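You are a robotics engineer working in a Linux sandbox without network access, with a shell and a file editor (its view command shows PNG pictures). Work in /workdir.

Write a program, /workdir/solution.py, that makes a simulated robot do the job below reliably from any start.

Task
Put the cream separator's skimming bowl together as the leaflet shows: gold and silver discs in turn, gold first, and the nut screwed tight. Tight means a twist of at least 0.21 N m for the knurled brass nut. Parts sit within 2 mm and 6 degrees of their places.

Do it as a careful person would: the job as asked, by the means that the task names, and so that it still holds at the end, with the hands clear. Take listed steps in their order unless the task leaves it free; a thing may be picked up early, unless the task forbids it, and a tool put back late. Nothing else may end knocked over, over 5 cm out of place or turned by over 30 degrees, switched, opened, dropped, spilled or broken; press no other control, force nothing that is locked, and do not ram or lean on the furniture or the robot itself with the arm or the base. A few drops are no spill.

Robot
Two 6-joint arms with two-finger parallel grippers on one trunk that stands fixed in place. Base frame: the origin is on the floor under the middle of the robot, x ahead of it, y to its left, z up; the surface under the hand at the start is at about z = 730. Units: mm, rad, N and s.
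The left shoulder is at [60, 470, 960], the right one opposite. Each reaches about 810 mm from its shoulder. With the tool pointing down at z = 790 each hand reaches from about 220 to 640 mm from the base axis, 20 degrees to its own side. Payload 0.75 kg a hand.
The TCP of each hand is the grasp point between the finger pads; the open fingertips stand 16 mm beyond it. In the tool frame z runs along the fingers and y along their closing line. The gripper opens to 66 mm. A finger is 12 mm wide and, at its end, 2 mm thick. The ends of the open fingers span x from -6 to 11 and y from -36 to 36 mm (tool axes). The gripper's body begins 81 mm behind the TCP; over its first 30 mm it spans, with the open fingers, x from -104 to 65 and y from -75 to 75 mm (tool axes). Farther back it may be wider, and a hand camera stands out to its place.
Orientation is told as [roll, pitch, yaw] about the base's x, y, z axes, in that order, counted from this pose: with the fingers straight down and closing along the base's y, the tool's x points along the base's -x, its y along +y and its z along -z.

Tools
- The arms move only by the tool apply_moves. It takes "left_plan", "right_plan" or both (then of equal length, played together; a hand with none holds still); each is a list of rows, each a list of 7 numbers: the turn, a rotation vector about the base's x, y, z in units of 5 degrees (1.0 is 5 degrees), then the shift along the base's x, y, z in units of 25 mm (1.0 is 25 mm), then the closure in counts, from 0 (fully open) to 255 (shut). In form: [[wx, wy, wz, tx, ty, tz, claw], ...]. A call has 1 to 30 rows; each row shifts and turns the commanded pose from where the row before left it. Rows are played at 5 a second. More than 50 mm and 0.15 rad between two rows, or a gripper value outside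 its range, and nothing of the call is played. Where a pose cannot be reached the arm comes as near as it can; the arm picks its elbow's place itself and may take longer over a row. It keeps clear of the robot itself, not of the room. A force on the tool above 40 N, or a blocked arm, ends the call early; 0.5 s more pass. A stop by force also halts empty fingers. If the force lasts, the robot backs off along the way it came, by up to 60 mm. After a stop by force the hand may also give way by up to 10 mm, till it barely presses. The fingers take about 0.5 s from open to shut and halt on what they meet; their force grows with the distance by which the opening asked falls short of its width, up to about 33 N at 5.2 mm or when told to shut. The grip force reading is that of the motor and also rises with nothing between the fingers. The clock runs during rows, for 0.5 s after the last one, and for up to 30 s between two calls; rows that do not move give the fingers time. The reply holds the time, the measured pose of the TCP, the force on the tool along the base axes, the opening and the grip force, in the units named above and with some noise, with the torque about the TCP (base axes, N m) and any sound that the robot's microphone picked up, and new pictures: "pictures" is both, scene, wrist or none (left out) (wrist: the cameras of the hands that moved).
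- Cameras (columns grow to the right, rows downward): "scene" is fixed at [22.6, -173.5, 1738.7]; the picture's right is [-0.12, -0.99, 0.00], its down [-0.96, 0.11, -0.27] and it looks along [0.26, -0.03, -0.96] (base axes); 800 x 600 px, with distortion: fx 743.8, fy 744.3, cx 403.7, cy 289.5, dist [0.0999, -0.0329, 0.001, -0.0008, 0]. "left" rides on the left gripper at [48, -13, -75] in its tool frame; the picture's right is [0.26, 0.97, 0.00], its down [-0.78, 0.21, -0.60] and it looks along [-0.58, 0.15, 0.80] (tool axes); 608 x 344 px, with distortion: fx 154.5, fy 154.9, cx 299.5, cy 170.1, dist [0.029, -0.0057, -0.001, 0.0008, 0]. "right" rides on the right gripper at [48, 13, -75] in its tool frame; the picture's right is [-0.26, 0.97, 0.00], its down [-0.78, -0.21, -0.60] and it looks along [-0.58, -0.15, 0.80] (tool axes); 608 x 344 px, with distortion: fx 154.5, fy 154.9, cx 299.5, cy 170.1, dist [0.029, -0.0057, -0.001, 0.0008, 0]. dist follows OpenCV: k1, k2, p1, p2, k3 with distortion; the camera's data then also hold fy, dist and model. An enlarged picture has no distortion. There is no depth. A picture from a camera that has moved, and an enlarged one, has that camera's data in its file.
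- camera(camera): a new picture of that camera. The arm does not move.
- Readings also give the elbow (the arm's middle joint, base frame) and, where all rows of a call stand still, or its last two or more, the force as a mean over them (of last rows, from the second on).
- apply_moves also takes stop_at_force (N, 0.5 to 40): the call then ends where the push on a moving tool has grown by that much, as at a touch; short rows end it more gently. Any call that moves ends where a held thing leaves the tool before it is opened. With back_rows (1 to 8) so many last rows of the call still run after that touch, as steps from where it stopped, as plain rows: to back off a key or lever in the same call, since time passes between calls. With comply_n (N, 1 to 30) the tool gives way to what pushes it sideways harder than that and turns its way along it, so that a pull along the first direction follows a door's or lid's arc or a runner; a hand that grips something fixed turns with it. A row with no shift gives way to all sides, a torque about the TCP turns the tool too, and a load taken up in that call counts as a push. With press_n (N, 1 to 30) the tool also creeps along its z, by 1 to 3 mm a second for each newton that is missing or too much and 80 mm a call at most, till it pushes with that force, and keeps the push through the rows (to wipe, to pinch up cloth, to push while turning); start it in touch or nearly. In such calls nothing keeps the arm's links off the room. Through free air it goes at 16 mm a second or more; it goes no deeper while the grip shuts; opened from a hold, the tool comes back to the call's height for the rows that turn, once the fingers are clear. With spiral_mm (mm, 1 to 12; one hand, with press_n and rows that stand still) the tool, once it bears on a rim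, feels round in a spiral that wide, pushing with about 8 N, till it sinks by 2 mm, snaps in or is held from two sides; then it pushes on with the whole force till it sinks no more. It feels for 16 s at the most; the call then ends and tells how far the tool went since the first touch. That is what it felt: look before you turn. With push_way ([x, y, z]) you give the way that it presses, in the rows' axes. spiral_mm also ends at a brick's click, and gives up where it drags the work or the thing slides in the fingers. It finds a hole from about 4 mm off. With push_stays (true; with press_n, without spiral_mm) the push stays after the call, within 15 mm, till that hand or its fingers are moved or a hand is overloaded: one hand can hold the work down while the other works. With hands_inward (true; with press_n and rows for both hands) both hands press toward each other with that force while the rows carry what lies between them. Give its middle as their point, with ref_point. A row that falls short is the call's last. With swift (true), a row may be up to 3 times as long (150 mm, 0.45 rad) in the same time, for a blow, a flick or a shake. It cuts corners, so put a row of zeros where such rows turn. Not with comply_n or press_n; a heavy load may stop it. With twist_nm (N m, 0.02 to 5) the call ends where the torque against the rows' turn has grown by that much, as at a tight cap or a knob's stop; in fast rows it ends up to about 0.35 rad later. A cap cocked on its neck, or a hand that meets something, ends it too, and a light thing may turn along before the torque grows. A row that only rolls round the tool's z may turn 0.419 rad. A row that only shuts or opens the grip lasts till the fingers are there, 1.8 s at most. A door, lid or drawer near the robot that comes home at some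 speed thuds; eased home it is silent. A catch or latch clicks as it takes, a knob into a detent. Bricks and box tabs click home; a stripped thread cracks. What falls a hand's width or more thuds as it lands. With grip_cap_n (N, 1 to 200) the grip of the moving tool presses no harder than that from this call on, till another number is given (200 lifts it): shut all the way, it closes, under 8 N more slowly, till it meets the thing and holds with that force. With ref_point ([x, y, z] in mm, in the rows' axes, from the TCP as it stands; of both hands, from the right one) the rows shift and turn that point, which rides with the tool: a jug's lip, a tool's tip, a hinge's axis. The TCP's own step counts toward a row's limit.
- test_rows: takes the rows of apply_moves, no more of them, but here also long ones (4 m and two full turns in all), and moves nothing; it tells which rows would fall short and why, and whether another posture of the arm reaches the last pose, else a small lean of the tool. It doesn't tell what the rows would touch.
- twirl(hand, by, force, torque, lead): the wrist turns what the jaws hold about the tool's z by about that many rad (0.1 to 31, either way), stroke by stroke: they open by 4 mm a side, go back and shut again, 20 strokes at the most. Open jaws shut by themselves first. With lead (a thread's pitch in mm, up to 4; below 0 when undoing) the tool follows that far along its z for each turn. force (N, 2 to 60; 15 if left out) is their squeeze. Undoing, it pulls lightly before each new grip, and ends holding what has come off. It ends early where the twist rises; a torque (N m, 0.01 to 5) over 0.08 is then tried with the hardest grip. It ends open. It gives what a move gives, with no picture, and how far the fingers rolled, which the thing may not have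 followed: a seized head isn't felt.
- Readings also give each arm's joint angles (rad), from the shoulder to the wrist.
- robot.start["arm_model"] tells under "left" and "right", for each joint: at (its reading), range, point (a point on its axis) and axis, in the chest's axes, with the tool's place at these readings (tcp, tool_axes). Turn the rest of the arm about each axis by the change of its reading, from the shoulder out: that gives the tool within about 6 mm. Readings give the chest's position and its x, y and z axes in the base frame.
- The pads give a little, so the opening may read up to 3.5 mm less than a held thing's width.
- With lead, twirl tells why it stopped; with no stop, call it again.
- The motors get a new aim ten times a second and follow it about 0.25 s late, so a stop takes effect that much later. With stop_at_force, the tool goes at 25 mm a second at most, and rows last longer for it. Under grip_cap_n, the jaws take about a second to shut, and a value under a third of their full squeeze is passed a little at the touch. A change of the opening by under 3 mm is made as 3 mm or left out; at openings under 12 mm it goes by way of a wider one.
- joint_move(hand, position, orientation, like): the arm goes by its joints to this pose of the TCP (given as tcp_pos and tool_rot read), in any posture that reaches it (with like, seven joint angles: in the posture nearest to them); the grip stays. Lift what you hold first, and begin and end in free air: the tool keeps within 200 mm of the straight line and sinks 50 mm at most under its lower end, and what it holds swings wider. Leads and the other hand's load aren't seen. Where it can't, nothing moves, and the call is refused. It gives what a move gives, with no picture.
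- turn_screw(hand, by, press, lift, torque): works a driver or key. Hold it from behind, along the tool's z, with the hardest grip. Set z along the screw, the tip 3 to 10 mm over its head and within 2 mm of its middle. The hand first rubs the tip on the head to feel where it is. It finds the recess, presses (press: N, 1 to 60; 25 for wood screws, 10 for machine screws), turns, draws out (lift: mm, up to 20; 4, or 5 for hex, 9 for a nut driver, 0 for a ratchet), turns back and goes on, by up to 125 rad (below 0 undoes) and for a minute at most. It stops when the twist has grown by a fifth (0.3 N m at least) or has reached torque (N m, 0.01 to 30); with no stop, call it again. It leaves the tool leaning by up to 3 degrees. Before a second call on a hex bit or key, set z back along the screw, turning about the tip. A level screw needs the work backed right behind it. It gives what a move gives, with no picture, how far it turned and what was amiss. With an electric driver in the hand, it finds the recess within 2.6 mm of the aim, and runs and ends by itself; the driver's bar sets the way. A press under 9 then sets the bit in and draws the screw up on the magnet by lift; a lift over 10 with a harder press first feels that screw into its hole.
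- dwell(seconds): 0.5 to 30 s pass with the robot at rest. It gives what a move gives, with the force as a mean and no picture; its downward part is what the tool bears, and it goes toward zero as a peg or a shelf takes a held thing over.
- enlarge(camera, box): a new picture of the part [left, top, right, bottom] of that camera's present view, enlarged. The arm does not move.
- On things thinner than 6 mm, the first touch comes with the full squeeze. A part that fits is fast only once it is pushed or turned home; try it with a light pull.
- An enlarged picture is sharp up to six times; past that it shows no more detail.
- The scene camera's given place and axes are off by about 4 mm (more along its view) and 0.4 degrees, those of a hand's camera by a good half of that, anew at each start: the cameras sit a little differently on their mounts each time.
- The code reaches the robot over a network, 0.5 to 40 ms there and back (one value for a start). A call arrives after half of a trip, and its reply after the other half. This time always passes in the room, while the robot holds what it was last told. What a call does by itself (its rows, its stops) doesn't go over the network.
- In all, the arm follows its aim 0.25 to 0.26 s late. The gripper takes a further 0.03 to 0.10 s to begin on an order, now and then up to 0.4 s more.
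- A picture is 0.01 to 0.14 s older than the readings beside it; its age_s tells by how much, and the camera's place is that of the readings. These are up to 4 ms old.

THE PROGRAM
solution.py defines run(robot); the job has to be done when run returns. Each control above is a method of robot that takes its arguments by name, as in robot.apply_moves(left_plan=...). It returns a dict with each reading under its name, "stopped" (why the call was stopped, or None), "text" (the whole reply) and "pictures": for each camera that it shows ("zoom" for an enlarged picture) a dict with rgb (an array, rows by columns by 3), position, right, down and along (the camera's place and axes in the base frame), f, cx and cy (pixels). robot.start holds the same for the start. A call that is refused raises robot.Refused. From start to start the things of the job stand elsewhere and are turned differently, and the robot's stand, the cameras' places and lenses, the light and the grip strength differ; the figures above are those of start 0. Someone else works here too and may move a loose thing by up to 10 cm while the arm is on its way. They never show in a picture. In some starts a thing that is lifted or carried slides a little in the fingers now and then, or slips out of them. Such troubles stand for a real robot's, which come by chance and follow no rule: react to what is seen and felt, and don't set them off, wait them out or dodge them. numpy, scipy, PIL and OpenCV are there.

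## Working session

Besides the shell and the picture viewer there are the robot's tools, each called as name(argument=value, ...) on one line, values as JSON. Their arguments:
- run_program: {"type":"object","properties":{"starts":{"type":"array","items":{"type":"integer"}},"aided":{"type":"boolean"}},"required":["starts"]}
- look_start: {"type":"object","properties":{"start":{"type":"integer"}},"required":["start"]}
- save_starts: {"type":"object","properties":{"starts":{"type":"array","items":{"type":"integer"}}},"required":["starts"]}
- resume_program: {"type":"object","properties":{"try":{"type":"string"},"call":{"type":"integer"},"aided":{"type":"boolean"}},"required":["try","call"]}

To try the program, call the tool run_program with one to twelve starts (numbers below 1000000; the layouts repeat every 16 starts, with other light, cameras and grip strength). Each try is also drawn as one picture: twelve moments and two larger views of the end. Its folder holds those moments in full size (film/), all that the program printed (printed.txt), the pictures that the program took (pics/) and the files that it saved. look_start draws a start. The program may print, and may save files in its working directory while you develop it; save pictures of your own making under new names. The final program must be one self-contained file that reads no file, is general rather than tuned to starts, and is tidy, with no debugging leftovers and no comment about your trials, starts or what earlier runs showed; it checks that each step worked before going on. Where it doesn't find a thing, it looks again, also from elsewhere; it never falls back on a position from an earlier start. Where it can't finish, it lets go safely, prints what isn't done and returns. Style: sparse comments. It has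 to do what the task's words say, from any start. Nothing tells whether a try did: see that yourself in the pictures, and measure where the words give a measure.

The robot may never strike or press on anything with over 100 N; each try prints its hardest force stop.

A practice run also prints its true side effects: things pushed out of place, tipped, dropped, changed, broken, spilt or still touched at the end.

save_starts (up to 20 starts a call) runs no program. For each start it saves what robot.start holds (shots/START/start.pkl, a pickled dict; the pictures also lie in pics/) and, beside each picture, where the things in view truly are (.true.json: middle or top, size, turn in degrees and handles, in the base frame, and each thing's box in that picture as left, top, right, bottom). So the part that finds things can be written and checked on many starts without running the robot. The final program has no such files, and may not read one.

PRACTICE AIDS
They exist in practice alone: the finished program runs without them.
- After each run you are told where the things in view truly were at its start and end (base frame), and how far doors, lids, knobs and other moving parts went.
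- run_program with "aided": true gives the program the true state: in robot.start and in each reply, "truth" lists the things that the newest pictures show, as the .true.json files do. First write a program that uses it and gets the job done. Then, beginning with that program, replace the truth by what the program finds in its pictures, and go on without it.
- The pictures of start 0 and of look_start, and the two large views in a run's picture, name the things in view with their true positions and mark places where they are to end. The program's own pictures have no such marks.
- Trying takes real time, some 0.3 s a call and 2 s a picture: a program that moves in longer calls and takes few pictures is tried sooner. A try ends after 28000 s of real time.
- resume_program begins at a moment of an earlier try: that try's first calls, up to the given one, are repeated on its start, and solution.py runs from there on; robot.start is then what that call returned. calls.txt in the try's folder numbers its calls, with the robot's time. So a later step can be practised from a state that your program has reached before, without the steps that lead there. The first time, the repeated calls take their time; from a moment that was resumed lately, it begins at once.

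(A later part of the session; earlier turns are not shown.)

```bash
cd /workdir; cat src/h_job.py
```

```text
# ---------------------------------------------------------------- the job

class Job(Hands):
    TIGHT = 0.35

    def __init__(self, robot):
        super().__init__(robot)
        self.stack = Seat(alone(HOLDER), np.eye(4), HOLDER_TOP)

    def survey(self):
        self.park(self.left)
        self.calibrate_right()
        self.scout(self.right, self.TILES, self.loose)
        self.park(self.right)
        self.calibrate_left()
        self.find_discs()

    def find_discs(self):
        self.park(self.right)
        self.scout(self.left, self.BOARD, self.discs)
        self.park(self.left)
        missing = [disc for disc in self.discs if disc.W is None]
        if missing:
            self.scout(self.right, self.TILES, missing)

    def read_spigot(self):
        """Shows the foot to the left camera from below, and turns its frame to the square spigot."""
        right, left, show = self.right, self.left, np.array([-50, 40, 225.0])
        yaw = self.plan_drop(right, show[:2], [show[2]], TURNS)
        right.travel(standing(*show, yaw) @ inv(right.held), show[2])
        bearing = left.bearing(show)
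        T = hand((0, 0, 0), bearing, 38 * DEG)
        left.travel(shifted(T, show - rot(bearing * Z) @ (210, 0, 68) - T[:3, :3] @ left.eye[:3, 3]), self.HIGH)
        turns, scores = np.arange(0, 90) * DEG, 0
        for more in 0, 30, -30, 15, -15:
            right.glide(standing(*show, yaw + more * DEG) @ inv(right.held), rest=2)
            W = right.tool @ right.held
            view = left.view(apply(W, np.vstack([circle(36, 0), circle(36, 30)])), 8)
            fit = left.find(self.foot.group, W, [4, 4, 4, 0.03, 0.03, 0.001], 6, view, [(SPIGOT, W)])
            if fit.match > 0.45:
                scores = scores + view.scan(SPIGOT, fit.M @ np.array([standing(0, 0, 0, turn) for turn in turns]), 2)
                best = turns[np.argmax(scores)]
                rival = scores[np.abs(wrap(turns - best, np.pi / 2)) > 9 * DEG].max()
                say('SPIGOT', best / DEG, scores.max(), rival)
                if more and scores.max() - rival > 0.4:
                    self.park(left)
                    right.held = right.held @ standing(0, 0, 0, best)
                    return
        raise Trouble('the spigot cannot be made out')

    # ---- the stack

    def seated(self, part, level):
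        """Looks whether the part sits on the stack at this level, and if so counts it in. Else it notes where it hangs."""
        arm, stack = self.right, self.stack
        W = standing(*stack.W[:2, 3], level)
        below = [(shape, stack.W @ T) for shape, T in stack.group if shape is not HOLDER]
        view = arm.view(np.vstack([HOLDER.points, apply(W, part.shape.points), [(0, 0, SPINDLE_TOP + 15)]]), 3)
        base = arm.find(alone(HOLDER), np.eye(4), arm.spread(), 2, view, below + [(part.shape, W)])
        if base.match > 0.55:
            arm.learn(base)
        view.camera = arm.camera
        fit = arm.find(part.group, W, [1.2, 1.2, 2.5, 0.03, 0.03, 0.01], 4, view, below[:1])
        say('SEATED', part.name, level, fit.match, fmt(fit.W))
        near = norm(fit.W[:2, 3] - W[:2, 3]) < 3 and abs(fit.W[2, 3] - level - 1) < (2.2 if part.shape is DISC else 3.5)
        if not (near and fit.match > 0.55 and lean(fit.W) < 4 * DEG and colour_name(part, fit) == part.name):
            part.W = self.hanging(part, level, view)
            say('NOTE', 'not seated', part.name, fit.match, fmt(fit.W), part.W is not None and fmt(part.W))
            return False
        part.W = None
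        if part is self.foot:
            stack = self.stack = Seat([], standing(*fit.W[:2, 3], 0), SPINDLE_TOP)
            part.W = shifted(stack.W, level * Z)
        stack.group = stack.group + [(part.shape, pose(level * Z))]
        return True

    def hanging(self, part, level, view):
        """The pose of a part that is caught askew or too high on the stack, or None."""
        arm, near = self.right, np.arange(-3, 4) * (3.0 if part is self.ring else 1.5)
        heights = np.arange(level, level + 16 if part in (self.foot, self.ring) else SPINDLE_TOP + 3, 2.0)
        spots = places(np.vstack([grid(near, near, z) for z in heights]) + self.stack.W[:3, 3])
        poses = (spots[:, None] @ np.array(tipped(part.mouth, part.mouth, 0, 0.104))).reshape(-1, 4, 4)
        W = poses[np.argmax(view.scan(part.shape, inv(view.camera) @ poses, 3))]
        fit = arm.find(part.group, W, [1.5, 1.5, 2, 0.05, 0.05, 0.01], 6, view)
        return fit.W if fit.match > 0.5 and colour_name(part, fit) == part.name else None

    def persist(self, action):
        """Tries an action several times, with the hands freed in between."""
        for _ in range(5):
            try:
                return action()
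            except Trouble as trouble:
                say('NOTE', type(trouble).__name__, trouble, *[fmt(a.tool @ a.held) for a in (self.left, self.right) if a.load])
                last = trouble
                self.free_hand(self.left)
                self.free_hand(self.right)
                self.park(self.left)
        raise last

    def add(self, part, neck, level, gap=0.0):
        """Puts a part on the stack; the fingers let go of it this gap above its level."""
        arm = self.right
        try:
            self.pick(arm, part)
            if part is self.foot:
                self.read_spigot()
            self.lower(arm, self.stack, neck, level + gap, TURNS[::6] if part is self.foot else TURNS)
            self.let_go(arm)
        except Slipped:
            if norm((arm.tool @ arm.held)[:2, 3]) > 20:
                raise
            say('NOTE', 'slipped over the stack', part.name, fmt(arm.tool @ arm.held))
            self.free_hand(arm)
        if not self.seated(part, level):
            raise Trouble('the %s does not sit right' % part.name)

    # ---- the discs

    def effort(self, arm, W):
        """How far the hand has to tilt to hold a disc over the peg at W; infinite if that is too far."""
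        for tilt in DISC_TILTS[:4 if arm is self.right else 6] if W is not None else []:
            T = hand((*W[:2, 3], PEG_SEAT + 12), arm.bearing(W[:3, 3]), tilt)
            if arm.posture(T) is not None and arm.posture(shifted(T, 70 * Z)) is not None:
                return tilt
        return np.inf

    def both_efforts(self, thing):
        return self.effort(self.left, thing.W) + self.effort(self.right, thing.W)

    def pass_on(self, disc):
        """The left hand moves a disc to a free peg that both hands reach. False if there is none."""
        arm = self.left
        for _ in range(2):
            peg = min(self.pegs, key=self.both_efforts, default=None)
            if peg is None or self.both_efforts(peg) == np.inf:
                return False
            tilt = max(self.effort(arm, peg.W), self.effort(arm, disc.W))
            arm.travel(hand((*peg.W[:2, 3], PEG_SEAT + 82), arm.bearing(peg.W[:3, 3]), tilt), self.HIGH - 15)
            if self.sight(arm, peg, 5):
                break
            say('NOTE', 'peg not seen')
            self.scout(arm, self.BOARD, self.pegs)
        else:
            return False
        self.pick(arm, disc, tilt)
        floor = peg.W[2, 3]
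        self.lower(arm, Seat(peg.group, peg.W, floor + PEG_TOP), floor + PEG_TOP, floor + PEG_SEAT + 0.5)
        self.let_go(arm)
        self.pegs.remove(peg)
        self.note_peg(disc.origin)
        disc.W = shifted(peg.W, PEG_SEAT * Z)
        return True

    def note_peg(self, W):
        """Keeps the peg in mind that a disc at W has left."""
        if abs(W[2, 3] - PEG_SEAT) < 8 and norm(W[:2, 3]) > 40:
            self.pegs.append(Part('peg', PEG))
            self.pegs[-1].W = standing(*W[:2, 3], 0)

    def next_disc(self, name):
        """A disc of this kind within the right hand's reach, best one that frees a peg for both hands."""
        for attempt in range(3):
            far = [disc for disc in self.discs if self.effort(self.right, disc.W) == np.inf]
            near = [disc for disc in self.discs if disc.name == name and disc not in far]
            if near:
                return min(near, key=self.both_efforts)
            far = [disc for disc in far if self.effort(self.left, disc.W) < np.inf]
            if attempt or all(disc.name != name for disc in far):
                self.find_discs()
                far = [disc for disc in self.discs if self.effort(self.right, disc.W) == np.inf > self.effort(self.left, disc.W)]
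            self.park(self.right)
            for disc in sorted(far, key=lambda disc: disc.name != name):
                if not self.pass_on(disc):
                    break
            self.park(self.left)
        raise Trouble('no %s is within reach' % name)

    def add_disc(self, name, level):
        hung = [disc for disc in self.discs if disc.W is not None and norm(disc.W[:2, 3]) < 20]
        disc = hung[0] if hung else self.next_disc(name)
        W = disc.W
        self.add(disc, TUBE_TOP, level, 4)
        self.note_peg(W)
        self.discs.remove(disc)

    # ---- the nut

    def nut_level(self):
        """How high the nut stands on the spindle, or None if it is not seen there."""
        arm, place = self.right, self.stack.W[:2, 3]
        poses = np.array([standing(*place, z) for z in np.arange(NUT_SEAT - 3, SPINDLE_TOP + 4, 0.5)])
        view = arm.view(np.vstack([apply(W, NUT.points) for W in poses[[0, -1]]]), 4)
        W = poses[np.argmax(view.scan(NUT, inv(view.camera) @ poses))]
        fit = arm.find(self.nut.group, W, [0.8, 0.8, 1.5, 0.02, 0.02, 0.01], 4, view)
        say('TW level', fit.match, fmt(fit.W))
        if fit.match > 0.42 and norm(fit.W[:2, 3] - place) < 3:
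            self.nut.W = standing(*fit.W[:3, 3])
            return fit.W[2, 3]
        return None

    def turn_nut(self, by):
        """Centres the open fingers on the nut and twirls it. True if the twist rose to the tight mark."""
        arm, nut = self.right, self.nut
        goal = hand(apply(nut.W, nut.grip), heading(-arm.tool[:3, 0])) @ pose(-nut.pinch)
        arm.glide(goal, pace=5)
        for _ in range(5):
            miss = apply(goal, nut.pinch) - apply(arm.tool, nut.pinch)
            if norm(miss[:2]) < 0.8 and abs(miss[2]) < 1.2:
                break
            arm.steer(goal, goal, nut.pinch, 0.9)
        say('TW from', fmt(arm.tool))
        reply = arm.twirl(by=by, force=nut.squeeze, torque=self.TIGHT, lead=1.5 * np.sign(by))
        say('TW to', fmt(arm.tool), arm.width)
        return 'torque' in (reply['stopped'] or '')

    def screw_nut(self):
        arm, nut = self.right, self.nut
        if nut.W is None or norm(nut.W[:2, 3]) > 20:
            self.pick(arm, nut)
            self.lower(arm, self.stack, SPINDLE_TOP, NUT_START - 2)
            nut.W, arm.load = arm.tool @ arm.held, None
            arm.twirl(by=4, force=nut.squeeze, torque=self.TIGHT, lead=1.5)
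        else:
            arm.travel(hand((*nut.W[:2, 3], self.HIGH - 15), arm.bearing(nut.W[:3, 3])), self.HIGH - 15)
        firm = 0
        for _ in range(10):
            level = self.nut_level()
            if level is None:
                nut.W = None
                raise Trouble('the nut is not on the spindle')
            if firm and level > NUT_SEAT + 2.5:
                self.turn_nut(-5)
                self.free_hand(arm) if arm.width < nut.width + 2 else None
                firm = 0
            elif firm == 2:
                return
            else:
                firm = firm + 1 if self.turn_nut(2 if firm else 14) else 0
        raise Trouble('the nut does not get tight')

    def steps(self):
        """The leaflet's steps in their order: (name, action)."""
        steps = [('foot', lambda: self.add(self.foot, HOLDER_TOP, FOOT_SEAT)),
                 ('ring', lambda: self.add(self.ring, BOSS_TOP, RING_SEAT, 10)),
                 ('feed tube', lambda: self.add(self.tube, SPINDLE_TOP, BOSS_TOP))]
        for k, name in enumerate(DISCS):
            level = BOSS_TOP + (k + 1) * DISC_PITCH
            steps.append(('%s %d' % (name, k // 2 + 1), lambda name=name, level=level: self.add_disc(name, level)))
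        return steps + [('top cone', lambda: self.add(self.cone, TUBE_TOP, BOSS_TOP + 10 * DISC_PITCH)),
                        ('hood', lambda: self.add(self.hood, SPINDLE_TOP, HOOD_SEAT)),
                        ('nut', self.screw_nut)]
```

```bash
cd /workdir; cat src/e_arm.py src/f_bench.py
```

```text
class Arm:
    """One arm with its camera. Poses are true ones in the holder's frame, as far as the calibration knows them."""
    PLAY = np.array([1.5, 9.0, 3.0, 0.5, 0.5, 0.5]) * 1e-3
    JITTER = np.array([0.05, 0.05, 0.05, 0.15, 0.15, 0.15]) * DEG
    EAGER = np.array([0.05, 1.0, 0.05, 1.0, 1.0, 0.0])
    OPEN = 66.0

    def __init__(self, robot, side):
        self.robot, self.side, self.chain = robot, side, Chain(robot.start, side)
        self.state = np.r_[np.zeros(10), TABLE, 0]  # joint offsets, sag of shoulder and elbow, the holder's x, y, z, yaw
        self.doubt = np.diag(np.r_[np.array([0.1, 1.2, 1.2, 3.0, 2.5, 4.5, 0.06, 0.06]) * DEG, 40, 40, 2, 0.2] ** 2)
        self.claw, self.load, self.held = 0.0, None, None
        self.read(robot.start)
        self.home, self.aim, self.bias, self.slack = self.q.copy(), self.q.copy(), np.zeros(6), np.zeros(6)
        self.lens = robot.start['pictures'][side]
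        self.eye = self.mount = inv(self.chain.walk(self.q)[0]) @ camera_pose(self.lens)

    def read(self, reply):
        turn = Rotation.from_euler('xyz', reply[self.side + '_tool_rot']).as_matrix() @ DOWN
        angles = np.array(reply[self.side + '_joint angles'])[self.chain.used]
        self.q = self.chain.solve(pose(reply[self.side + '_tcp_pos'], turn), angles)[0]
        self.width, self.reply = reply[self.side + '_gripper_width'], reply
        self.update()

    def error(self, q):
        return self.state[:6] + np.r_[0, self.state[6:8] * self.chain.loads(q)[1:3], 0, 0, 0]

    def update(self):
        self.base = inv(standing(*self.state[8:]))
        self.angles = self.q + self.error(self.q)
        self.tool = self.base @ self.chain.walk(self.angles)[0]
        self.shoulder = apply(self.base, self.chain.shoulder)

    @property
    def camera(self):
        return self.tool @ self.eye

    def bearing(self, place):
        return heading(place - self.shoulder)

    def posture(self, goal):
        """Joint angles for a pose, or None unless it is comfortably within reach."""
        q, miss = self.chain.solve(inv(self.base) @ goal, self.home)
        spare = np.minimum(q - self.chain.range[:, 0], self.chain.range[:, 1] - q)
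        return q if miss < 0.5 and spare.min() > 0.05 and q[4] > 0.2 and self.chain.stretch(q) < 0.985 else None

    # ---- moving

    def play(self, aims, rest=1, trust=1.0, **options):
        """Sends joint aims as rows. The joints follow with a dead band and a bias, which is learnt with this trust."""
        before, rows = self.chain.walk(self.aim)[0], []
        for aim in aims:
            T = self.chain.walk(aim)[0]
            turn, shift = rotvec(T[:3, :3] @ before[:3, :3].T), T[:3, 3] - before[:3, 3]
            count = int(max(norm(turn) / 0.145, norm(shift) / 48)) + 1
            rows += [[*(turn / count / (5 * DEG)), *(shift / count / 25), self.claw]] * count
            before = T
        rows += [[0, 0, 0, 0, 0, 0, self.claw]] * rest
        stopped = None
        while rows and not stopped:
            plan = {self.side + '_plan': np.array(rows[:30], float).tolist()}
            self.read(self.robot.apply_moves(**plan, **options))
            rows, stopped = rows[30:], self.reply['stopped']
        if stopped or 'press_n' in options:
            self.aim, self.slack = self.q + self.bias, np.zeros(6)
        elif len(aims):
            for aim in aims:
                self.aim, self.slack = aim, np.clip(self.slack + aim - self.aim, -self.PLAY, self.PLAY)
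            self.bias = self.bias + trust * (self.aim - self.q - self.slack - self.bias)
        if np.abs(self.aim - self.q).max() > 0.2:
            raise Trouble('the %s arm does not follow' % self.side)
        if self.load and self.claw == 255 and not self.load.fits(self.width):
            raise Slipped('the %s slips out of the fingers' % self.load.name)
        return stopped

    def glide(self, *goals, pace=30.0, rest=1, **options):
        """Straight lines through these tool poses, at pace mm a row."""
        start, angles, q, slack, aims = inv(self.base) @ self.tool, self.angles, self.q, self.slack, []
        for goal in goals:
            goal = inv(self.base) @ goal
            shift, turn = goal[:3, 3] - start[:3, 3], rotvec(goal[:3, :3] @ start[:3, :3].T)
            count = int(max(norm(shift) / pace, norm(turn) / 0.11)) + 1
            for k in np.arange(1, count + 1) / count:
                angles, miss = self.chain.solve(pose(start[:3, 3] + k * shift, rot(k * turn) @ start[:3, :3]), angles)
                if miss > 3:
                    raise Trouble('a pose is out of reach of the %s arm' % self.side)
                before, q = q, angles - self.error(angles)
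                slack = np.where(np.abs(q - before) > 6e-4, np.sign(q - before) * self.PLAY, slack)
                aims.append(q + self.bias + slack)
            start = goal
        return self.play(aims, rest, **options)

    def travel(self, goal, height):
        """Up to this height if below it, across by the wrist's own way round, and down to the goal."""
        up, over = (shifted(T, max(0, height - T[2, 3]) * Z) for T in (self.tool, goal))
        end = self.chain.solve(inv(self.base) @ over, self.home)[0]
        halfway = self.base @ self.chain.walk((self.angles + end) / 2)[0]
        halfway[2, 3] = (up[2, 3] + over[2, 3]) / 2
        return self.glide(up, up, halfway, over, over, goal, rest=2)

    def steer(self, start, goal, point, gain=0.6, pace=3.0, trust=1.0):
        """Goes on from one aim to the next. A miss of the tool's point is made up mostly by the wrist, which has no play."""
        before, after = (self.chain.solve(inv(self.base) @ T, self.angles)[0] for T in (start, goal))
        here = apply(self.tool, point)
        J = self.levers(pose(here))[:3, :6]
        fix = self.EAGER * (J.T @ np.linalg.solve(J * self.EAGER @ J.T + 500 * np.eye(3), apply(start, point) - here))
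        change, count = after - before + gain * fix, int(norm(goal[:3, 3] - start[:3, 3]) / pace) + 1
        return self.play([self.aim + change * (k + 1) / count for k in range(count)], trust=trust)

    def twirl(self, **options):
        self.read(self.robot.twirl(hand=self.side, **options))
        self.aim, self.slack = self.q + self.bias, np.zeros(6)
        self.claw = float(np.clip(255 * (1 - self.width / self.OPEN), 0, 255))
        return self.reply

    def open(self, width=OPEN, **options):
        self.claw = float(np.clip(255 * (1 - width / self.OPEN), 0, 255))
        return self.play([], 2, **options)

    # ---- seeing

    def view(self, points=None, margin=8.0):
        """An enlarged picture that takes in these points of the room, or else the whole view."""
        size = np.array(self.lens['rgb'].shape[1::-1])
        low, high = np.zeros(2), size
        if points is not None:
            P = apply(inv(self.camera), points)
            depth = np.maximum(P[:, 2:], 25)
            pixels = [self.lens['cx'], self.lens['cy']] + self.lens['f'] * P[:, :2] / depth
            pad = self.lens['f'] * margin / depth
            low = np.clip((pixels - pad).min(0), 0, size - 40)
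            high = np.clip((pixels + pad).max(0), low + 40, size)
        picture = self.robot.enlarge(camera=self.side, box=[int(v) for v in (*low, *high)])['pictures']['zoom']
        return View(picture, self.camera, [(shape, inv(self.eye) @ T) for shape, T in jaws(FINGER, self.width)])

    def view_of(self, group, W, margin=8.0):
        return self.view(np.vstack([apply(W @ T, shape.points) for shape, T in group]), margin)

    def find(self, group, W, spread, tries=3, view=None, behind=()):
        """Fits a group that should be near W, and that may be partly hidden by the load or other things."""
        view = view or self.view_of(group, W, 4 + 2 * max(spread[:3]))
        blinds = view.blinds
        hiding = list(behind) + ([(self.load.shape, self.tool @ self.held)] if self.load else [])
        view.blinds = blinds + [(shape, inv(self.camera) @ T) for shape, T in hiding]
        fit = view.locate(group, inv(self.camera) @ W, spread, tries)
        view.blinds = blinds
        fit.W, fit.view = self.camera @ fit.M, view
        return fit

    def aim_camera(self):
        """Finds the camera's place on the hand from the open fingers."""
        group = jaws(FINGERTIP, self.width)
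        view = self.view_of(group, self.tool, 10)
        view.blinds = []
        fit = view.locate(group, inv(self.eye), [3, 3, 3, 0.004, 0.004, 0.004], tries=8)
        if fit.match > 0.7:
            self.eye = inv(fit.M)
        return fit.match > 0.7

    # ---- calibrating

    def adopt(self, W):
        """Makes the holder, seen at W, the origin."""
        T = inv(self.base) @ W
        self.state[[8, 9, 11]] = T[0, 3], T[1, 3], heading(T[:3, 0])
        self.update()

    def levers(self, W):
        """How the seen pose of a thing at W moves with the state."""
        _, points, axes = self.chain.walk(self.angles)
        points, axes = apply(self.base, points), axes @ self.base[:3, :3].T
        H = np.zeros((6, 12))
        H[:, :6] = np.c_[np.cross(axes, W[:3, 3] - points), axes].T
        H[:, 6:8] = H[:, 1:3] * self.chain.loads(self.q)[1:3]
        H[:3, 8:11], H[:, 11] = -self.base[:3, :3], -np.r_[np.cross(Z, W[:3, 3]), Z]
        return H

    def spread(self, W=np.eye(4)):
        H = self.levers(W)
        return np.minimum(np.sqrt(np.diag(H @ self.doubt @ H.T)), [16, 16, 12, 0.06, 0.06, 0.1]) + [1.5, 1.5, 2, 0.015, 0.015, 0.015]

    def learn(self, fit, height=None):
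        """Kalman update from a fit: of the holder, or of a thing that stands upright at a known height."""
        prior = self.state.copy()
        self.doubt[:6, :6] += np.diag(self.JITTER ** 2) * 0.05
        for _ in range(3):
            W = self.camera @ fit.M
            if height is None:
                error, floor = unstep(W), [0.2, 0.2, 0.5, 0.005, 0.005, 0.002]
            else:
                error, floor = np.r_[0, 0, W[2, 3] - height, swing(Z, W[:3, 2])], [1e3, 1e3, 0.7, 0.01, 0.01, 10]
            H, turn = self.levers(W), np.kron(np.eye(2), W[:3, :3])
            noise = 4 * turn @ np.linalg.inv(fit.info + np.diag([1e-3] * 3 + [1] * 3)) @ turn.T
            noise += (H[:, :6] * self.JITTER ** 2) @ H[:, :6].T + np.diag(floor) ** 2
            surprise = H @ (self.state - prior) - error
            S = H @ self.doubt @ H.T
            noise *= max(1, surprise @ np.linalg.solve(S + noise, surprise) / 12) ** 2
            gain = self.doubt @ H.T @ np.linalg.inv(S + noise)
            self.state = prior + gain @ surprise
            self.update()
        self.doubt = self.doubt - gain @ (S + noise) @ gain.T
        fit.W = self.camera @ fit.M


def hand(place, yaw=0.0, tilt=0.0):
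    """A tool pose. With yaw 0 the camera is on the robot's side; tilt swings the fingertips away from it."""
    return pose(place, rot(yaw * Z) @ rot(-tilt * Y) @ DOWN)


# ---------------------------------------------------------------- the bench

DISCS = (['gold disc', 'silver disc'] * 5)[:9]
DISC_TILTS = np.array([0, 10, 18, 25, 32, 38]) * DEG


class Part:
    """A loose part. Its point `grip` is held at the tool's point `pinch`; `rests` are the ways it may lie."""

    def __init__(self, name, shape, grip=(0, 0, 0), pinch=(0, 0, 0), width=0.0, squeeze=0.0, rests=([np.eye(4)],)):
        self.name, self.shape, self.width, self.squeeze, self.rests = name, shape, width, squeeze, rests
        self.grip, self.pinch = np.array(grip, float), np.array(pinch, float)
        self.group, self.height = alone(shape), shape.points[:, 2].max()
        self.mouth = {DISC: 14, CONE: 14, HOOD: 55}.get(shape, 0)
        self.W = self.origin = None

    def fits(self, width):
        """Whether fingers at this opening can be holding the part."""
        return max(1.5, self.width - 5) < width < self.width + 2.5

    def holds(self, least=0.0):
        """(cost, tool pose in the part's frame) for each way to hold it; a disc with at least this tilt."""
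        if self.shape is RING:
            return [(0, pose(self.grip * [1, side, 1], rot(-side * 15 * DEG * X) @ DOWN) @ pose(-self.pinch)) for side in (1, -1)]
        tilts = DISC_TILTS[DISC_TILTS >= least] if self.shape is DISC else np.array([0, 10, -10, 20, -20, 28, -28]) * DEG
        return [(abs(tilt) * (2 if self.shape is DISC else 8), hand(self.grip, 0, tilt) @ pose(-self.pinch)) for tilt in tilts]


def tipped(pivot, height, rise=0.0, pitch=0.052):
    """Poses of a thing that leans any way by up to 30 degrees, with its point `pivot` at about this height."""
    turns = grid(*[np.arange(-0.52, 0.53, pitch)] * 2, 0)
    return [pose((height + rise * norm(turn)) * Z, rot(turn)) @ pose(-pivot * Z) for turn in turns if norm(turn) < 0.53]


class Bench:
    """What stands where, in the frame of the holder, and the ways for the hands among it."""
    # Balls round the gripper in the tool frame: x, y, z, radius. The fingers' y counts from their opening.
    BODY = np.array([(0, 60, -97, 26), (0, -60, -97, 26), (0, 25, -105, 36), (0, -25, -105, 36), (50, 13, -88, 30),
                     (50, -13, -88, 30), (-55, 0, -115, 36), (-92, 0, -115, 50), (0, 0, -160, 48), (0, 0, -220, 48)], float)
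    FINGERS = np.array([(3.5, 1, 12, 4), (3, 4, 2, 8), (2, 8, -12, 11), (3, 14, -42, 20), (3, 18, -68, 20)], float)
    HIGH = 165.0

    def __init__(self, robot):
        self.right, self.left = Arm(robot, 'right'), Arm(robot, 'left')
        self.foot = Part('foot', FOOT, (0, 0, 50), (3, 0, 8), 11.6, 33, ([np.eye(4)], [pose(8 * Z)], tipped(15, 14, 7)))
        self.ring = Part('ring', RING, (0, 31.7, 2), (3.5, 0, 13.5), 4.2, 12, ([pose(12 * Z)], [np.eye(4)]))
        self.tube = Part('feed tube', TUBE, (0, 0, 36), (3, 0, 8), 19.8, 25)
        self.cone = Part('top cone', CONE, (0, 0, 20.5), (3, 0, 11.5), 26, 20)
        self.hood = Part('hood', HOOD, (0, 0, 60), (3, 0, 11.5), 36, 33)
        self.nut = Part('nut', NUT, (0, 0, 7), (0, 0, 12), 30, 25)
        self.loose = [self.foot, self.ring, self.tube, self.cone, self.hood, self.nut]
        rests = [pose(PEG_SEAT * Z)], [np.eye(4)], tipped(14, 37, 4)
        self.discs, self.pegs = [Part(name, DISC, (0, 0, 0.8), (3.5, 0, 12.5), 56, 22, rests) for name in DISCS], []

    def posts(self, skip):
        """Upright cylinders round what stands on the bench: x, y, top, radius."""
        posts = [(0, 0, HOLDER_TOP, 45), (50, -135, 20, 42)]
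        for part in self.loose + self.discs:
            if part.W is not None and part not in skip:
                for r0, z0, r1, z1 in part.shape.frusta:
                    for k in (0, 0.5):
                        radius = max(r0 + k * (r1 - r0), r0 + (k + 0.5) * (r1 - r0))
                        posts.append((*apply(part.W, (0, 0, z0 + (k + 0.5) * (z1 - z0))), radius))
        return np.array(posts)

    def room(self, tool, width=Arm.OPEN, skip=()):
        """The gap between the gripper and the nearest thing."""
        finger = self.FINGERS + [0, width / 2, 0, 0]
        balls = np.vstack([self.BODY, finger, finger * [1, -1, 1, 1]])
        x, y, z = apply(tool, balls[:, :3]).T
        leaflet = np.max([(115 + 0.55 * z - x) / 1.14, y - 215, -235 - y, z - 275], 0)
        posts = self.posts(skip)
        beside = np.hypot(x - posts[:, :1], y - posts[:, 1:2]) - posts[:, 3:]
        above = z - posts[:, 2:3]
        gaps = np.where((beside > 0) & (above > 0), np.hypot(beside, above), np.maximum(beside, above))
        gaps = np.minimum(gaps.min(0), leaflet) - balls[:, 3]
        return min(gaps.min(), (z - balls[:, 3])[:len(self.BODY)].min() - 10)

    def choose(self, arm, options, width=Arm.OPEN, skip=()):
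        """The cheapest of (cost, tool poses, ...) that is in reach, with a penalty for little room."""
        best, chosen = np.inf, None
        for option in sorted(options, key=lambda option: option[0]):
            cost, poses = option[:2]
            if cost >= best:
                break
            gap = min(self.room(T, width, skip) for T in poses)
            cost += 0.25 * max(0, 14 - gap) + 2 * max(0, 4 - gap)
            cost += 0.03 * max(0, 210 - min(norm((T[:3, 3] - arm.shoulder)[:2]) for T in poses))
            if cost < best and gap > -3 and all(arm.posture(T) is not None for T in poses):
                best, chosen = cost, option
        if chosen is None:
            raise NoWay('the %s hand finds no way there' % arm.side)
        return chosen

    def lookout(self, arm, place, distance, yaw=None, tilt=15 * DEG):
        """Goes to where the camera has a free view of the place, as near to this yaw and tilt as can be."""
        yaw, options = arm.bearing(place) if yaw is None else yaw, []
        for more_yaw, more_tilt in itertools.product(np.arange(-90, 91, 15) * DEG, np.arange(-30, 41, 10) * DEG):
            T = hand((0, 0, 0), yaw + more_yaw, tilt + more_tilt)
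            T[:3, 3] = place - T[:3, :3] @ (arm.eye[:3, 3] + distance * unit(np.array([-0.12, 0, 1])))
            T[2, 3] = max(T[2, 3], self.HIGH - 15)
            options.append((abs(more_yaw) + 1.5 * abs(more_tilt), [T]))
        arm.travel(self.choose(arm, options)[1][0], self.HIGH)

    def park(self, arm):
        bearing = 0.3 if arm is self.left else -0.1
        out = 300 * np.array([np.cos(bearing), -np.sin(bearing), 0])
        goal = hand((*(arm.shoulder + out)[:2], 250), -bearing)
        if norm(goal[:3, 3] - arm.tool[:3, 3]) > 20:
            arm.travel(goal, self.HIGH + 20)

    # ---- the holder

    def spot_holder(self, arm, middle):
        """Looks for the blue holder round this place, and makes it the arm's origin."""
        if arm.eye is arm.mount:
            arm.aim_camera()
        view = arm.view(middle + grid([-110, 110], [-150, 150], 0), 0)
        cells = middle + grid(np.arange(-200, 200, 3.0), np.arange(-260, 260, 3.0), 0)
        points = apply(inv(view.camera), cells[:, None] + grid([-18, 18], [-18, 18], HOLDER_TOP))
        seen = view.within(view.project(points)).all(1)
        colours = np.log(view.colours(points[seen]) + 8)
        blue = colours[..., 2] - colours[..., 0]
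        blue = np.sort(blue - np.median(blue), 1)[:, 1]
        cells = cells[seen][np.argsort(-blue)[:min(900, (blue > 0.12).sum())]]
        if len(cells):
            poses = np.array([standing(*cell, yaw) for cell in cells for yaw in np.arange(-30, 31, 5) * DEG])
            W = poses[np.argmax(view.scan(HOLDER, inv(view.camera) @ poses, 3))]
            fit = arm.find(alone(HOLDER), W, [5, 5, 12, 0.06, 0.06, 0.06], 12)
            if fit.match > 0.5:
                arm.adopt(fit.W)
                arm.learn(fit)
                return True
        return False

    def calibrate_right(self):
        arm = self.right
        for x, y in (380, -180), (330, -330), (330, -50), (430, -250):
            arm.travel(hand((x, y, 250)), 250)
            if self.spot_holder(arm, np.array([x + 40, y, 0.0])):
                self.left.adopt(self.left.base @ standing(*arm.state[8:]))
                return self.calibrate(arm, [(210, -40, 0), (210, 40, 20), (210, 0, -15), (230, -20, 35), (200, 10, 0)])
        raise Trouble('the holder was not found')

    def calibrate_left(self):
        arm = self.left
        for yaw in 0, 15, -15:
            self.lookout(arm, 12 * Z, 320, arm.bearing(np.zeros(3)) + yaw * DEG, 35 * DEG)
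            if self.spot_holder(arm, np.zeros(3)):
                return self.calibrate(arm, [(300, -30, 35), (300, 30, 35), (350, 0, 45), (300, 0, 25)])
        raise Trouble('the left camera cannot find the holder')

    def calibrate(self, arm, views):
        """Looks at the holder from several sides."""
        good = 0
        for distance, yaw, tilt in views:
            self.lookout(arm, 12 * Z, distance, arm.bearing(np.zeros(3)) + yaw * DEG, tilt * DEG)
            if arm.eye is arm.mount:
                arm.aim_camera()
            fit = arm.find(alone(HOLDER), np.eye(4), arm.spread(), 8)
            if fit.match > 0.5:
                arm.learn(fit)
                good += 1
        if good < 2:
            raise Trouble('the %s camera cannot make out the holder' % arm.side)

    # ---- the parts

    def sightings(self, view, shape, rests, count=5):
        """Fits of a shape that rests in one of these ways somewhere in the view, the best first."""
        xs, ys = np.arange(-260, 330, 3.0), np.arange(-560, 460, 3.0)
        cells, back, many = grid(xs, ys, 0), inv(view.camera), len(rests) > 9
        view.blinds = view.blinds[:2] + [(LEAFLET, back)]
        inside = np.flatnonzero(view.free(apply(back, cells + 12 * Z)))
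        best = np.zeros((len(ys), len(xs)))
        for rest in rests[::7 if many else 1]:
            scores = view.scan(shape, back @ places(cells[inside]) @ rest, 3 if many else 2)
            best.flat[inside] = np.maximum(best.flat[inside], scores)
        peaks = np.flatnonzero((best == cv2.dilate(best, np.ones((9, 9)))) & (best > 0.12))
        near, fits = np.arange(-3, 4) * (2.0 if many else 1.0), []
        for k in peaks[np.argsort(-best.flat[peaks])][:count]:
            poses = back @ (places(cells[k] + grid(near, near, 0))[:, None] @ np.array(rests)).reshape(-1, 4, 4)
            tip = 0.04 if many else 0.015
            fit = view.locate(alone(shape), poses[np.argmax(view.scan(shape, poses))], [1.5, 1.5, 2.5, tip, tip, 0.01], 2)
            fit.W, fit.view = view.camera @ fit.M, view
            fit.match *= min(1, view.share(shape, fit.M) / 0.75)
            fits.append(fit)
        return sorted(fits, key=lambda fit: -fit.match)

    def scout(self, arm, spots, wanted):
        """Looks at these places in turn until the wanted parts are found. Those not found are left without a pose."""
        seen, found = [], {}
        others = [np.zeros(2)] + [part.W[:2, 3] for part in self.loose + self.discs if part.W is not None and part not in wanted]
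        for count, spot in enumerate(spots):
            spot = np.array([*spot[:2], 15.0])
            try:
                self.lookout(arm, spot, 330, 0.0 if arm is self.right else None, 20 * DEG)
            except NoWay:
                continue
            view = arm.view(spot + grid([-115, 110], [-140, 140], 0), 0)
            for part in {part.shape: part for part in wanted}.values():
                for rests in part.rests:
                    if any(other.shape is part.shape and found.get(other, UNSEEN).match < 0.7 for other in wanted):
                        fits = self.sightings(view, part.shape, rests, 12 if part.shape is DISC else 5)
                        seen += [(colour_name(part, fit), fit) for fit in fits if fit.match > (0.55 if part.shape is DISC else 0.42)]
            taken, found = list(others), {}
            for name, fit in sorted(seen, key=lambda item: -item[1].match):
                part = next((part for part in wanted if part.name == name and part not in found), None)
                if part and norm(taken - fit.W[:2, 3]).min() > 36:
                    taken.append(fit.W[:2, 3])
                    found[part] = fit
            if all(found.get(part, UNSEEN).match > (0.7 if count < 3 else 0.55) for part in wanted):
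                break
        for part in wanted:
            part.W = found[part].W if part in found else None
        say('SCOUT', arm.side, count + 1, *['%s %s %.2f;' % (p.name[:4], np.r_[f.W[:3, 3], lean(f.W) / DEG].round().astype(int), f.match) for p, f in found.items()])


def circle(radius, z):
    a = np.linspace(0, 2 * np.pi, 48, endpoint=False)
    return np.c_[radius * np.cos(a), radius * np.sin(a), 0 * a + z]


def colour_name(part, fit):
    """What the fitted thing is, going by its colour too."""
    if part.shape is RING:
        red, green, _ = fit.view.colour(apply(fit.M, circle(31.7, 3)))
        return part.name if red > 1.5 * green else None
    if part.shape is DISC:
        red, _, blue = fit.view.colour(apply(fit.M, circle(21, 8))) + 10
        return 'gold disc' if red > 1.7 * blue else 'silver disc'
    return part.name
```

```bash
cd /workdir; cat src/b_shapes.py | sed -n 60,119p; cat dev/x4.py; cat dev/mk.sh dev/s.sh dev/p.sh dev/l.sh; cat src/d_kin.py | sed -n 1,57p
```

```text
class Hoop(Shape):
    """A ring with a rounded square section, of which only the outline is used."""

    def __init__(self, radius, half, corner):
        super().__init__(rims=[(radius, half)])
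        self.flat, self.corner = half - corner, corner

    def edges(self, eye):
        across, out = unit(np.cross(self.ways, eye - self.points)), np.cross(self.ways, Z)
        side = np.tanh(8 * (across * out).sum(1))[:, None] * out + np.tanh(8 * across[:, 2:]) * Z
        side = self.corner * across + self.flat * side
        return np.vstack([self.points + side, self.points - side]), np.vstack([self.ways, self.ways])


def box(x, y, z0, z1):
    return list(itertools.product((-x, x), (-y, y), (z0, z1)))


def frame(x, y, z):
    corners = [(-x, -y, z), (x, -y, z), (x, y, z), (-x, y, z)]
    return list(zip(corners, corners[1:] + corners[:1]))


# Heights above the bench.
HOLDER_TOP, FOOT_SEAT, RING_SEAT, HOOD_SEAT, BOSS_TOP, TUBE_TOP, SPINDLE_TOP = 25.0, 14.0, 31.0, 35.0, 39.0, 94.0, 113.0
NUT_START, NUT_SEAT, PEG_SEAT, PEG_TOP, DISC_PITCH = 109.5, 102.0, 22.5, 40.0, 2.9

HOLDER = Shape(rims=[(4.3, 7, 0, 44.3), (4.3, 7, 0, -44.3)],
               bars=frame(31.8, 31.8, HOLDER_TOP) + frame(32, 32, 0) + frame(12, 12, HOLDER_TOP) + frame(11.8, 54.1, 4.7),
               hulls=[box(31.8, 31.8, 0, HOLDER_TOP), box(11.8, 54.1, 0, 4.7)])
FOOT = Shape([(35, 14), (35, 17), (28.5, 17), (28.5, 23.5), (27.4, 25), (5.8, 25), (5.8, 97.5), (4.9, 99)],
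             [(35, 14), (35, 17), (28.5, 17), (27.4, 25), (5.8, 25), (4.9, 99)])
SPIGOT = Shape(bars=frame(10.5, 10.5, 0.3) + frame(10.7, 10.7, 11.8)
               + [((x, y, 1), (x, y, 11.8)) for x, y, _ in box(10.5, 10.5, 0, 0)[::2]],
               hulls=[box(10.5, 10.5, 0.3, 14)], pitch=1.0)
RING = Hoop(31.65, 2.05, 0.6)
TUBE = Shape([(28, 0), (28, 1), (15, 14), (9.9, 14), (9.9, 51.5), (8, 55)],
             [(28, 0.5), (15, 14), (9.9, 14), (9.9, 51.5), (8, 55), (6.3, 55)])
DISC = Shape([(28, 0), (28, 1.5), (15, 14.3)], [(28, 0.9), (15, 14.3), (10.35, 14.3)])
CONE = Shape([(28, 0), (28, 1.2), (13, 14.2), (13, 26.2)], [(28, 0.6), (13, 14.2), (13, 26.2), (10.35, 26.2)])
HOOD = Shape([(33.5, 0), (33.5, 38.2), (18, 54.1), (18, 67)], [(33.5, 38.2), (18, 54.1), (18, 67), (6.35, 67)])
NUT = Shape([(15, 0), (15, 13.5), (14.7, 14)], [(15, 0.3), (14.7, 14), (6.45, 14)])
RING_REST = Shape(bars=frame(44, 16, 0), hulls=[box(44, 16, -12, 0)])
PEG = Shape([(13, 8), (13, 34), (9.3, 34), (9.3, 38), (7.5, 40)], [(13, 8), (13, 34), (9.3, 38), (7.5, 40)])
LEAFLET = Shape(hulls=[[(122 + 0.55 * z + d, y, z) for y in (-225, 205) for z in (0, 260) for d in (0, 60)]])
FINGER = Shape(hulls=[[(x, y, z) for z, xs, ys in ((16, (-1.3, 8.4), (0, 2.5)), (-12, (-11, 14.5), (2.5, 14.5)),
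                                                   (-42, (-26, 33), (5, 25)), (-81, (-20, 27), (8, 28)))
                       for x in xs for y in ys]])
FINGERTIP = Shape(bars=[((8.4, 0, 16), (-1.3, 0, 16)), ((8.4, 2.2, 16), (14.1, 14.5, -12)), ((-1.3, 0, 16), (-14.8, 3.7, -22))],
                  pitch=1.2)


def jaws(shape, width):
    return [(shape, pose((0, side * (width / 2 - 0.25), 0), np.diag([1.0, side, 1.0]))) for side in (1, -1)]


def alone(shape):
    return [(shape, np.eye(4))]


def run(robot):
    robot=Spy(robot)
    try:
        if SAVED: b=restore()
        else: b=Job(robot); b.done=0; b.survey(); checkpoint(b)
        for name,action in b.steps()[b.done:STOP]:
            say('STEP',name); b.persist(action); b.done+=1; checkpoint(b,name)
        extra(b)
        b.free_hand(b.right); b.park(b.right); print('done')
    except Trouble as e: say('TROUBLE',e); print(e)
    except Exception: traceback.print_exc()
    finish()
STOP=99
def extra(b):
    a=b.right; b.nut_level(); a.open(0,grip_cap_n=200); np.set_printoptions(precision=3); q=a.q[5]; out=[]
    for k in range(10):
        a.play([a.aim+[0,0,0,0,0,0.025]],3); out.append('%.3f:%.2f'%(a.q[5]-q,a.reply['right_moment'][2]))
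        if abs(a.reply['right_moment'][2])>0.5: break
    say('TW measure',*out); a.open()
#!/bin/sh
# mk.sh exp.py [RUN CALL]
cd /workdir; cat src/[a-z]_*.py dev/dbg.py $1 > solution.py
if [ -n "$2" ]; then python3 -c "
import zlib,base64,glob
print('SAVED=%r'%base64.b64encode(zlib.compress(open(sorted(glob.glob('runs/$2*/ck/$3.pkl'))[-1],'rb').read())))" >> solution.py; else echo "SAVED=None" >> solution.py; fi
python3 -m py_compile solution.py
#!/bin/sh
# s.sh RUN : events only
for d in /workdir/runs/$1*; do echo "== $d"; tail -4 $d/printed.txt | cut -c1-200; awk '/SCOUT|SLIPPED|TROUBLE|STOP|TEXT|TW|NOTE/{print} /INSIDE/{if($4>3.5)print} /SEATED/{n=NF; s=$0; if (match(s,/[0-9.]+ 0\.[0-9]+ \[/)){split(substr(s,RSTART,RLENGTH),a," "); if(a[2]<0.62) print}}' $d/log.txt | sed 's/lean //; s/yaw //; s/  */ /g' | cut -c1-${2:-260}; done
#!/bin/sh
# p.sh RUNDIR from to : log by call range
awk -v a=$2 -v b=$3 '$1>=a&&$1<=b' /workdir/runs/$1*/log.txt | grep -v CHECKPOINT | sed 's/lean //; s/yaw //; s/  */ /g; s/\[ /[/g' | cut -c1-${4:-125}
#!/bin/sh
# l.sh RUN [from-pattern] : concise log
for d in /workdir/runs/$1*; do cut -c1-200 $d/printed.txt; awk -v pat="${2:-STEP foot}" '$0~pat{p=1} p' $d/log.txt | grep -v -e CHECKPOINT -e "${3:-  v[0-9]}" | cut -c1-${4:-170}; done
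# ---------------------------------------------------------------- arms

class Chain:
    """An arm's six joints, from the model that the robot gives at the start."""
    MASSES = np.array([0.8, 0.8, 0.35, 0.4, 0.7])

    def __init__(self, start, side):
        model, used = start['arm_model'][side], [0, 1, 3, 4, 5, 6]
        chest = pose(start['chest position'], np.array(start['chest axes']).T)
        self.used, self.at = used, np.array(model['at'])[used]
        self.range = np.array(model['range'])[used]
        self.points = apply(chest, np.array(model['point'])[used])
        self.axes = unit(np.array(model['axis'])[used]) @ chest[:3, :3].T
        self.tool = chest @ pose(model['tcp'], rot(rotvec(np.array(model['tool_axes']).T)))
        self.shoulder = self.points[1]

    def walk(self, q):
        """The tool's pose and the joints' points and axes at these angles."""
        T, points, axes = np.eye(4), [], []
        for point, axis, angle in zip(self.points, self.axes, q - self.at):
            points.append(apply(T, point))
            axes.append(T[:3, :3] @ axis)
            R = rot(axis * angle)
            T = T @ pose(point - R @ point, R)
        return T @ self.tool, np.array(points), np.array(axes)

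    def jacobian(self, q):
        T, points, axes = self.walk(q)
        return T, np.c_[np.cross(axes, T[:3, 3] - points), axes].T

    def stretch(self, q):
        """How straight the elbow is; 1 is straight."""
        shoulder, elbow, _, wrist = self.walk(q)[1][1:5]
        return norm(wrist - shoulder) / (norm(elbow - shoulder) + norm(wrist - elbow))

    def loads(self, q):
        """The torque of the links' weight on each joint, N m."""
        T, p, axes = self.walk(q)
        middles = np.array([0.35 * p[1] + 0.65 * p[2], 0.65 * p[2] + 0.35 * p[4], 0.15 * p[2] + 0.85 * p[4],
                            0.55 * p[4] + 0.45 * p[5], apply(T, (-10, 0, -100))])
        return np.array([np.cross(middles[max(j - 1, 0):] - p[j], -Z) @ axes[j] @ self.MASSES[max(j - 1, 0):]
                         for j in range(6)]) * 9.81e-3

    def solve(self, goal, q):
        """Joint angles for a pose, starting from q, and by how much they miss it (mm)."""
        q, lever = q.copy(), np.array([1, 1, 1, 200, 200, 200])
        for _ in range(40):
            T, J = self.jacobian(q)
            miss = np.r_[goal[:3, 3] - T[:3, 3], rotvec(goal[:3, :3] @ T[:3, :3].T)] * lever
            if norm(miss) < 0.02:
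                break
            J = J * lever[:, None]
            change = np.linalg.solve(J.T @ J + 20 * np.eye(6), J.T @ miss)
            q = np.clip(q + change / max(1, np.abs(change).max() / 0.3), *self.range.T)
        return q, norm(miss)
```

View /workdir/runs/025_start5/film.png

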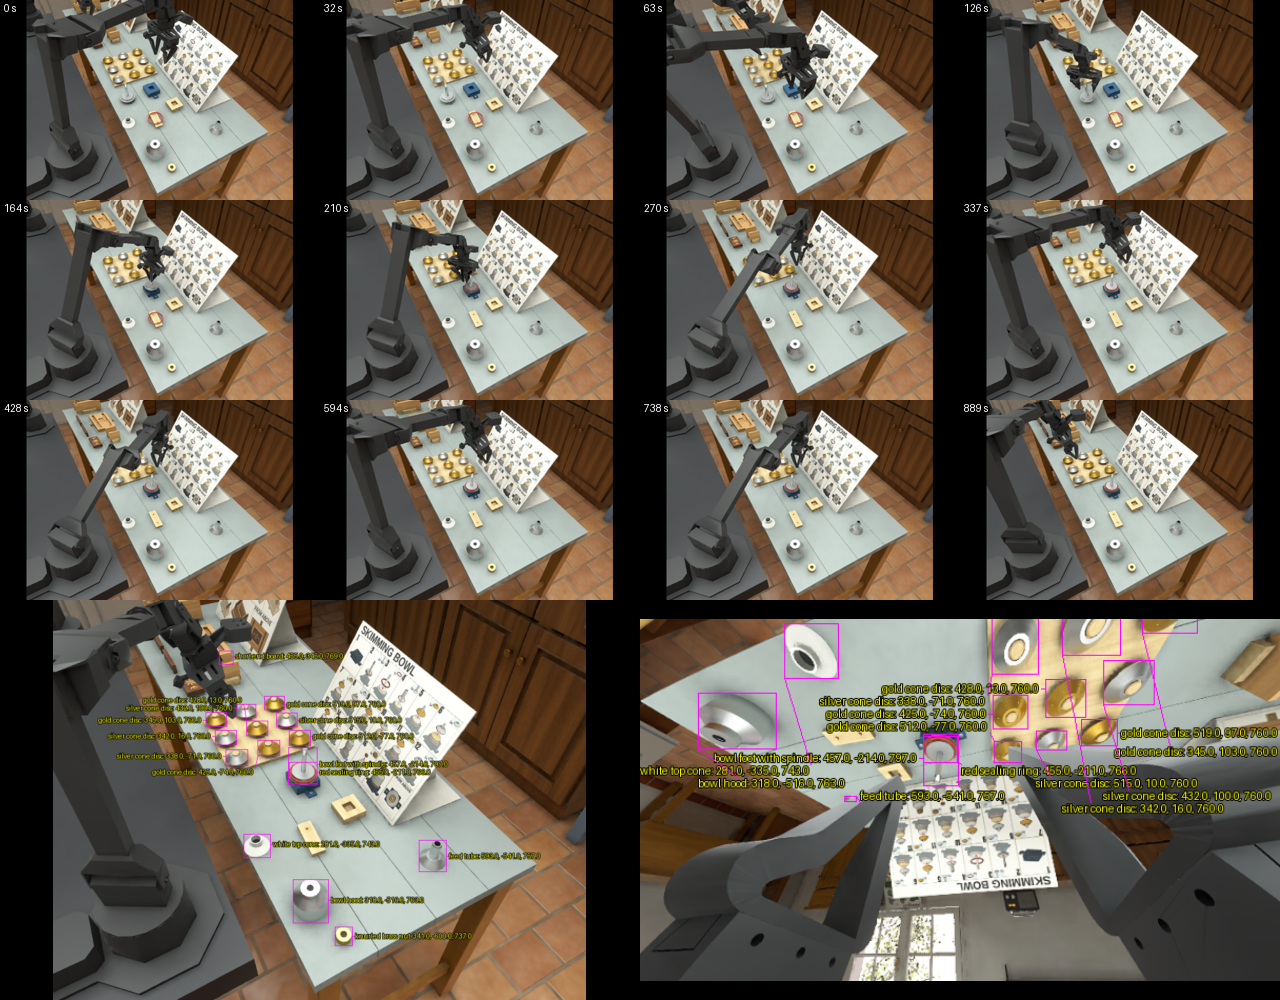

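```bash
cd /workdir; grep -n -e STEP -e SEATED -e NOTE runs/025_start5/log.txt | head -12 | cut -c1-200; cat dev/dbg.py | head -70
```

```text
17:  43  118 STEP foot
42:  85  178 SEATED foot 14.00 0.90 [-0.8 -0.2 14.8] lean [ 0.4 -0.3] yaw -0
44:  85  178 STEP ring
59: 109  212 SEATED ring 31.00 0.48 [-0.4 -0.8 33.2] lean [0.6 0. ] yaw -0
61: 109  212 NOTE not seated ring 0.48 [-0.4 -0.8 33.2] lean [0.6 0. ] yaw -0 [ 1.4 -2.3 32.4] lean [ 0.9 -6. ] yaw 0
62: 109  212 NOTE Trouble the ring does not sit right
67: 139  269 NOTE Trouble a pose is out of reach of the right arm
76: 235  471 NOTE Trouble the ring could not be picked up
85: 331  677 NOTE Trouble the ring could not be picked up
94: 427  882 NOTE Trouble the ring could not be picked up


# ================= DEV ONLY =================
import pickle, os, time, traceback, io, base64, zlib
np.set_printoptions(precision=1,suppress=True,linewidth=200)
class D: log=open('log.txt','w'); n=0; views=[]; robot=None; calls=0; t=0; quiet=0; truth=None; keep=[]; tag=''
def say(*a):
    print('%4d %4.0f'%(D.calls,D.t),*['%.2f'%x if isinstance(x,float) else x for x in a],file=D.log,flush=True)
def fmt(W): return '%s lean %s yaw %.0f'%(W[:3,3],swing(Z,W[:3,2]*np.sign(W[2,2]))[:2]/DEG,heading(W[:3,0])/DEG)
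def snap(view,group,M,text):
    im=np.ascontiguousarray(view.rgb[...,::-1].astype('u1'))
    if group:
        p,_=view.outline(group,M)
        for u in view.project(apply(M,p)): cv2.circle(im,tuple(np.int32(u*16)),11,(255,0,255),-1,cv2.LINE_AA,4)
    D.n+=1; cv2.putText(im,'%d c%d %s'%(D.n,D.calls,text),(4,14),0,0.5,(0,255,255),1,cv2.LINE_AA)
    os.makedirs('v',exist_ok=True); cv2.imwrite('v/%04d.jpg'%D.n,im,[1,88]); return D.n
def nameof(group): return '+'.join(dict.fromkeys(k for s,_ in group for k,v in globals().items() if v is s))
_locate=View.locate
def locate(self,group,M,spread,tries=3):
    f=_locate(self,group,M,spread,tries)
    if not D.quiet:
        n=snap(self,group,f.M,'%s %.2f'%(nameof(group),f.match))
        say('  v%d'%n,nameof(group)[-14:],'m %.2f n %d'%(f.match,f.count),fmt(self.camera@f.M),'d',(self.camera@f.M)[:3,3]-(self.camera@M)[:3,3])
    return f
View.locate=locate
_sightings=Bench.sightings
def sightings(self,view,*a,**k):
    D.quiet+=1
    try: return _sightings(self,view,*a,**k)
    finally: D.quiet-=1
Bench.sightings=sightings
_view=Arm.view
def view(self,*a,**k):
    v=_view(self,*a,**k); v.call=D.calls
    D.views.append(dict(call=D.calls,side=self.side,f=v.f,centre=v.centre,camera=v.camera,eye=self.eye,width=self.width,q=self.q,held=self.held,state=self.state.copy(),tag=D.tag))
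    return v
Arm.view=view
class Spy:
    def __init__(s,r): s.r=r; s.start=r.start; s.Refused=r.Refused; D.robot=s; D.truth=r.start.get('truth'); D.t=r.start.get('t',0); D.all={}; s.note(r.start)
    def note(s,out):
        for t in out.get('truth') or []:
            D.all[t['name']+(str([round(v/40) for v in t['centre'][:2]]) if 'disc' in t['name'] else '')]=t
        if out.get('truth'): D.truth=out['truth']
    def __getattr__(s,n):
        def f(**k):
            out=getattr(s.r,n)(**k)
            if n!='test_rows': D.calls+=1
            D.t=out.get('t',D.t)
            if out.get('stopped'): say('  STOP',n,out['stopped'])
            extra=[l for l in out['text'].split('\n') if not l.startswith(('t:','left_','right_','chest','left joints','right joints','stops so far'))]
            if n not in('enlarge','camera') and extra: say('  TEXT',n,extra)
            s.note(out)
            return out
        return f
def truth(name): return [t for k,t in D.all.items() if name in k]
def finish():
    pickle.dump((D.views,getattr(D,'all',None),D.keep),open('views.pkl','wb'))
class Pk(pickle.Pickler):
    def persistent_id(s,o):
        if isinstance(o,Spy): return 'robot'
        if isinstance(o,Shape) or isinstance(o,type) and o.__module__==Shape.__module__: return next(k for k,v in globals().items() if v is o)
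        if isinstance(o,View): return 'none'
        if isinstance(o,np.ndarray) and o.ndim==3 and o.size>1e5: return 'rgb'
class Up(pickle.Unpickler):
    def persistent_load(s,k): return {'robot':D.robot,'none':None,'rgb':np.zeros((344,608,3),'u1')}[k] if k in('robot','none','rgb') else globals()[k]
def checkpoint(job,name=''):
    os.makedirs('ck',exist_ok=True)
    with open('ck/%d.pkl'%D.calls,'wb') as f: Pk(f).dump((job,D.calls))
    say('CHECKPOINT',name)
def restore():
```

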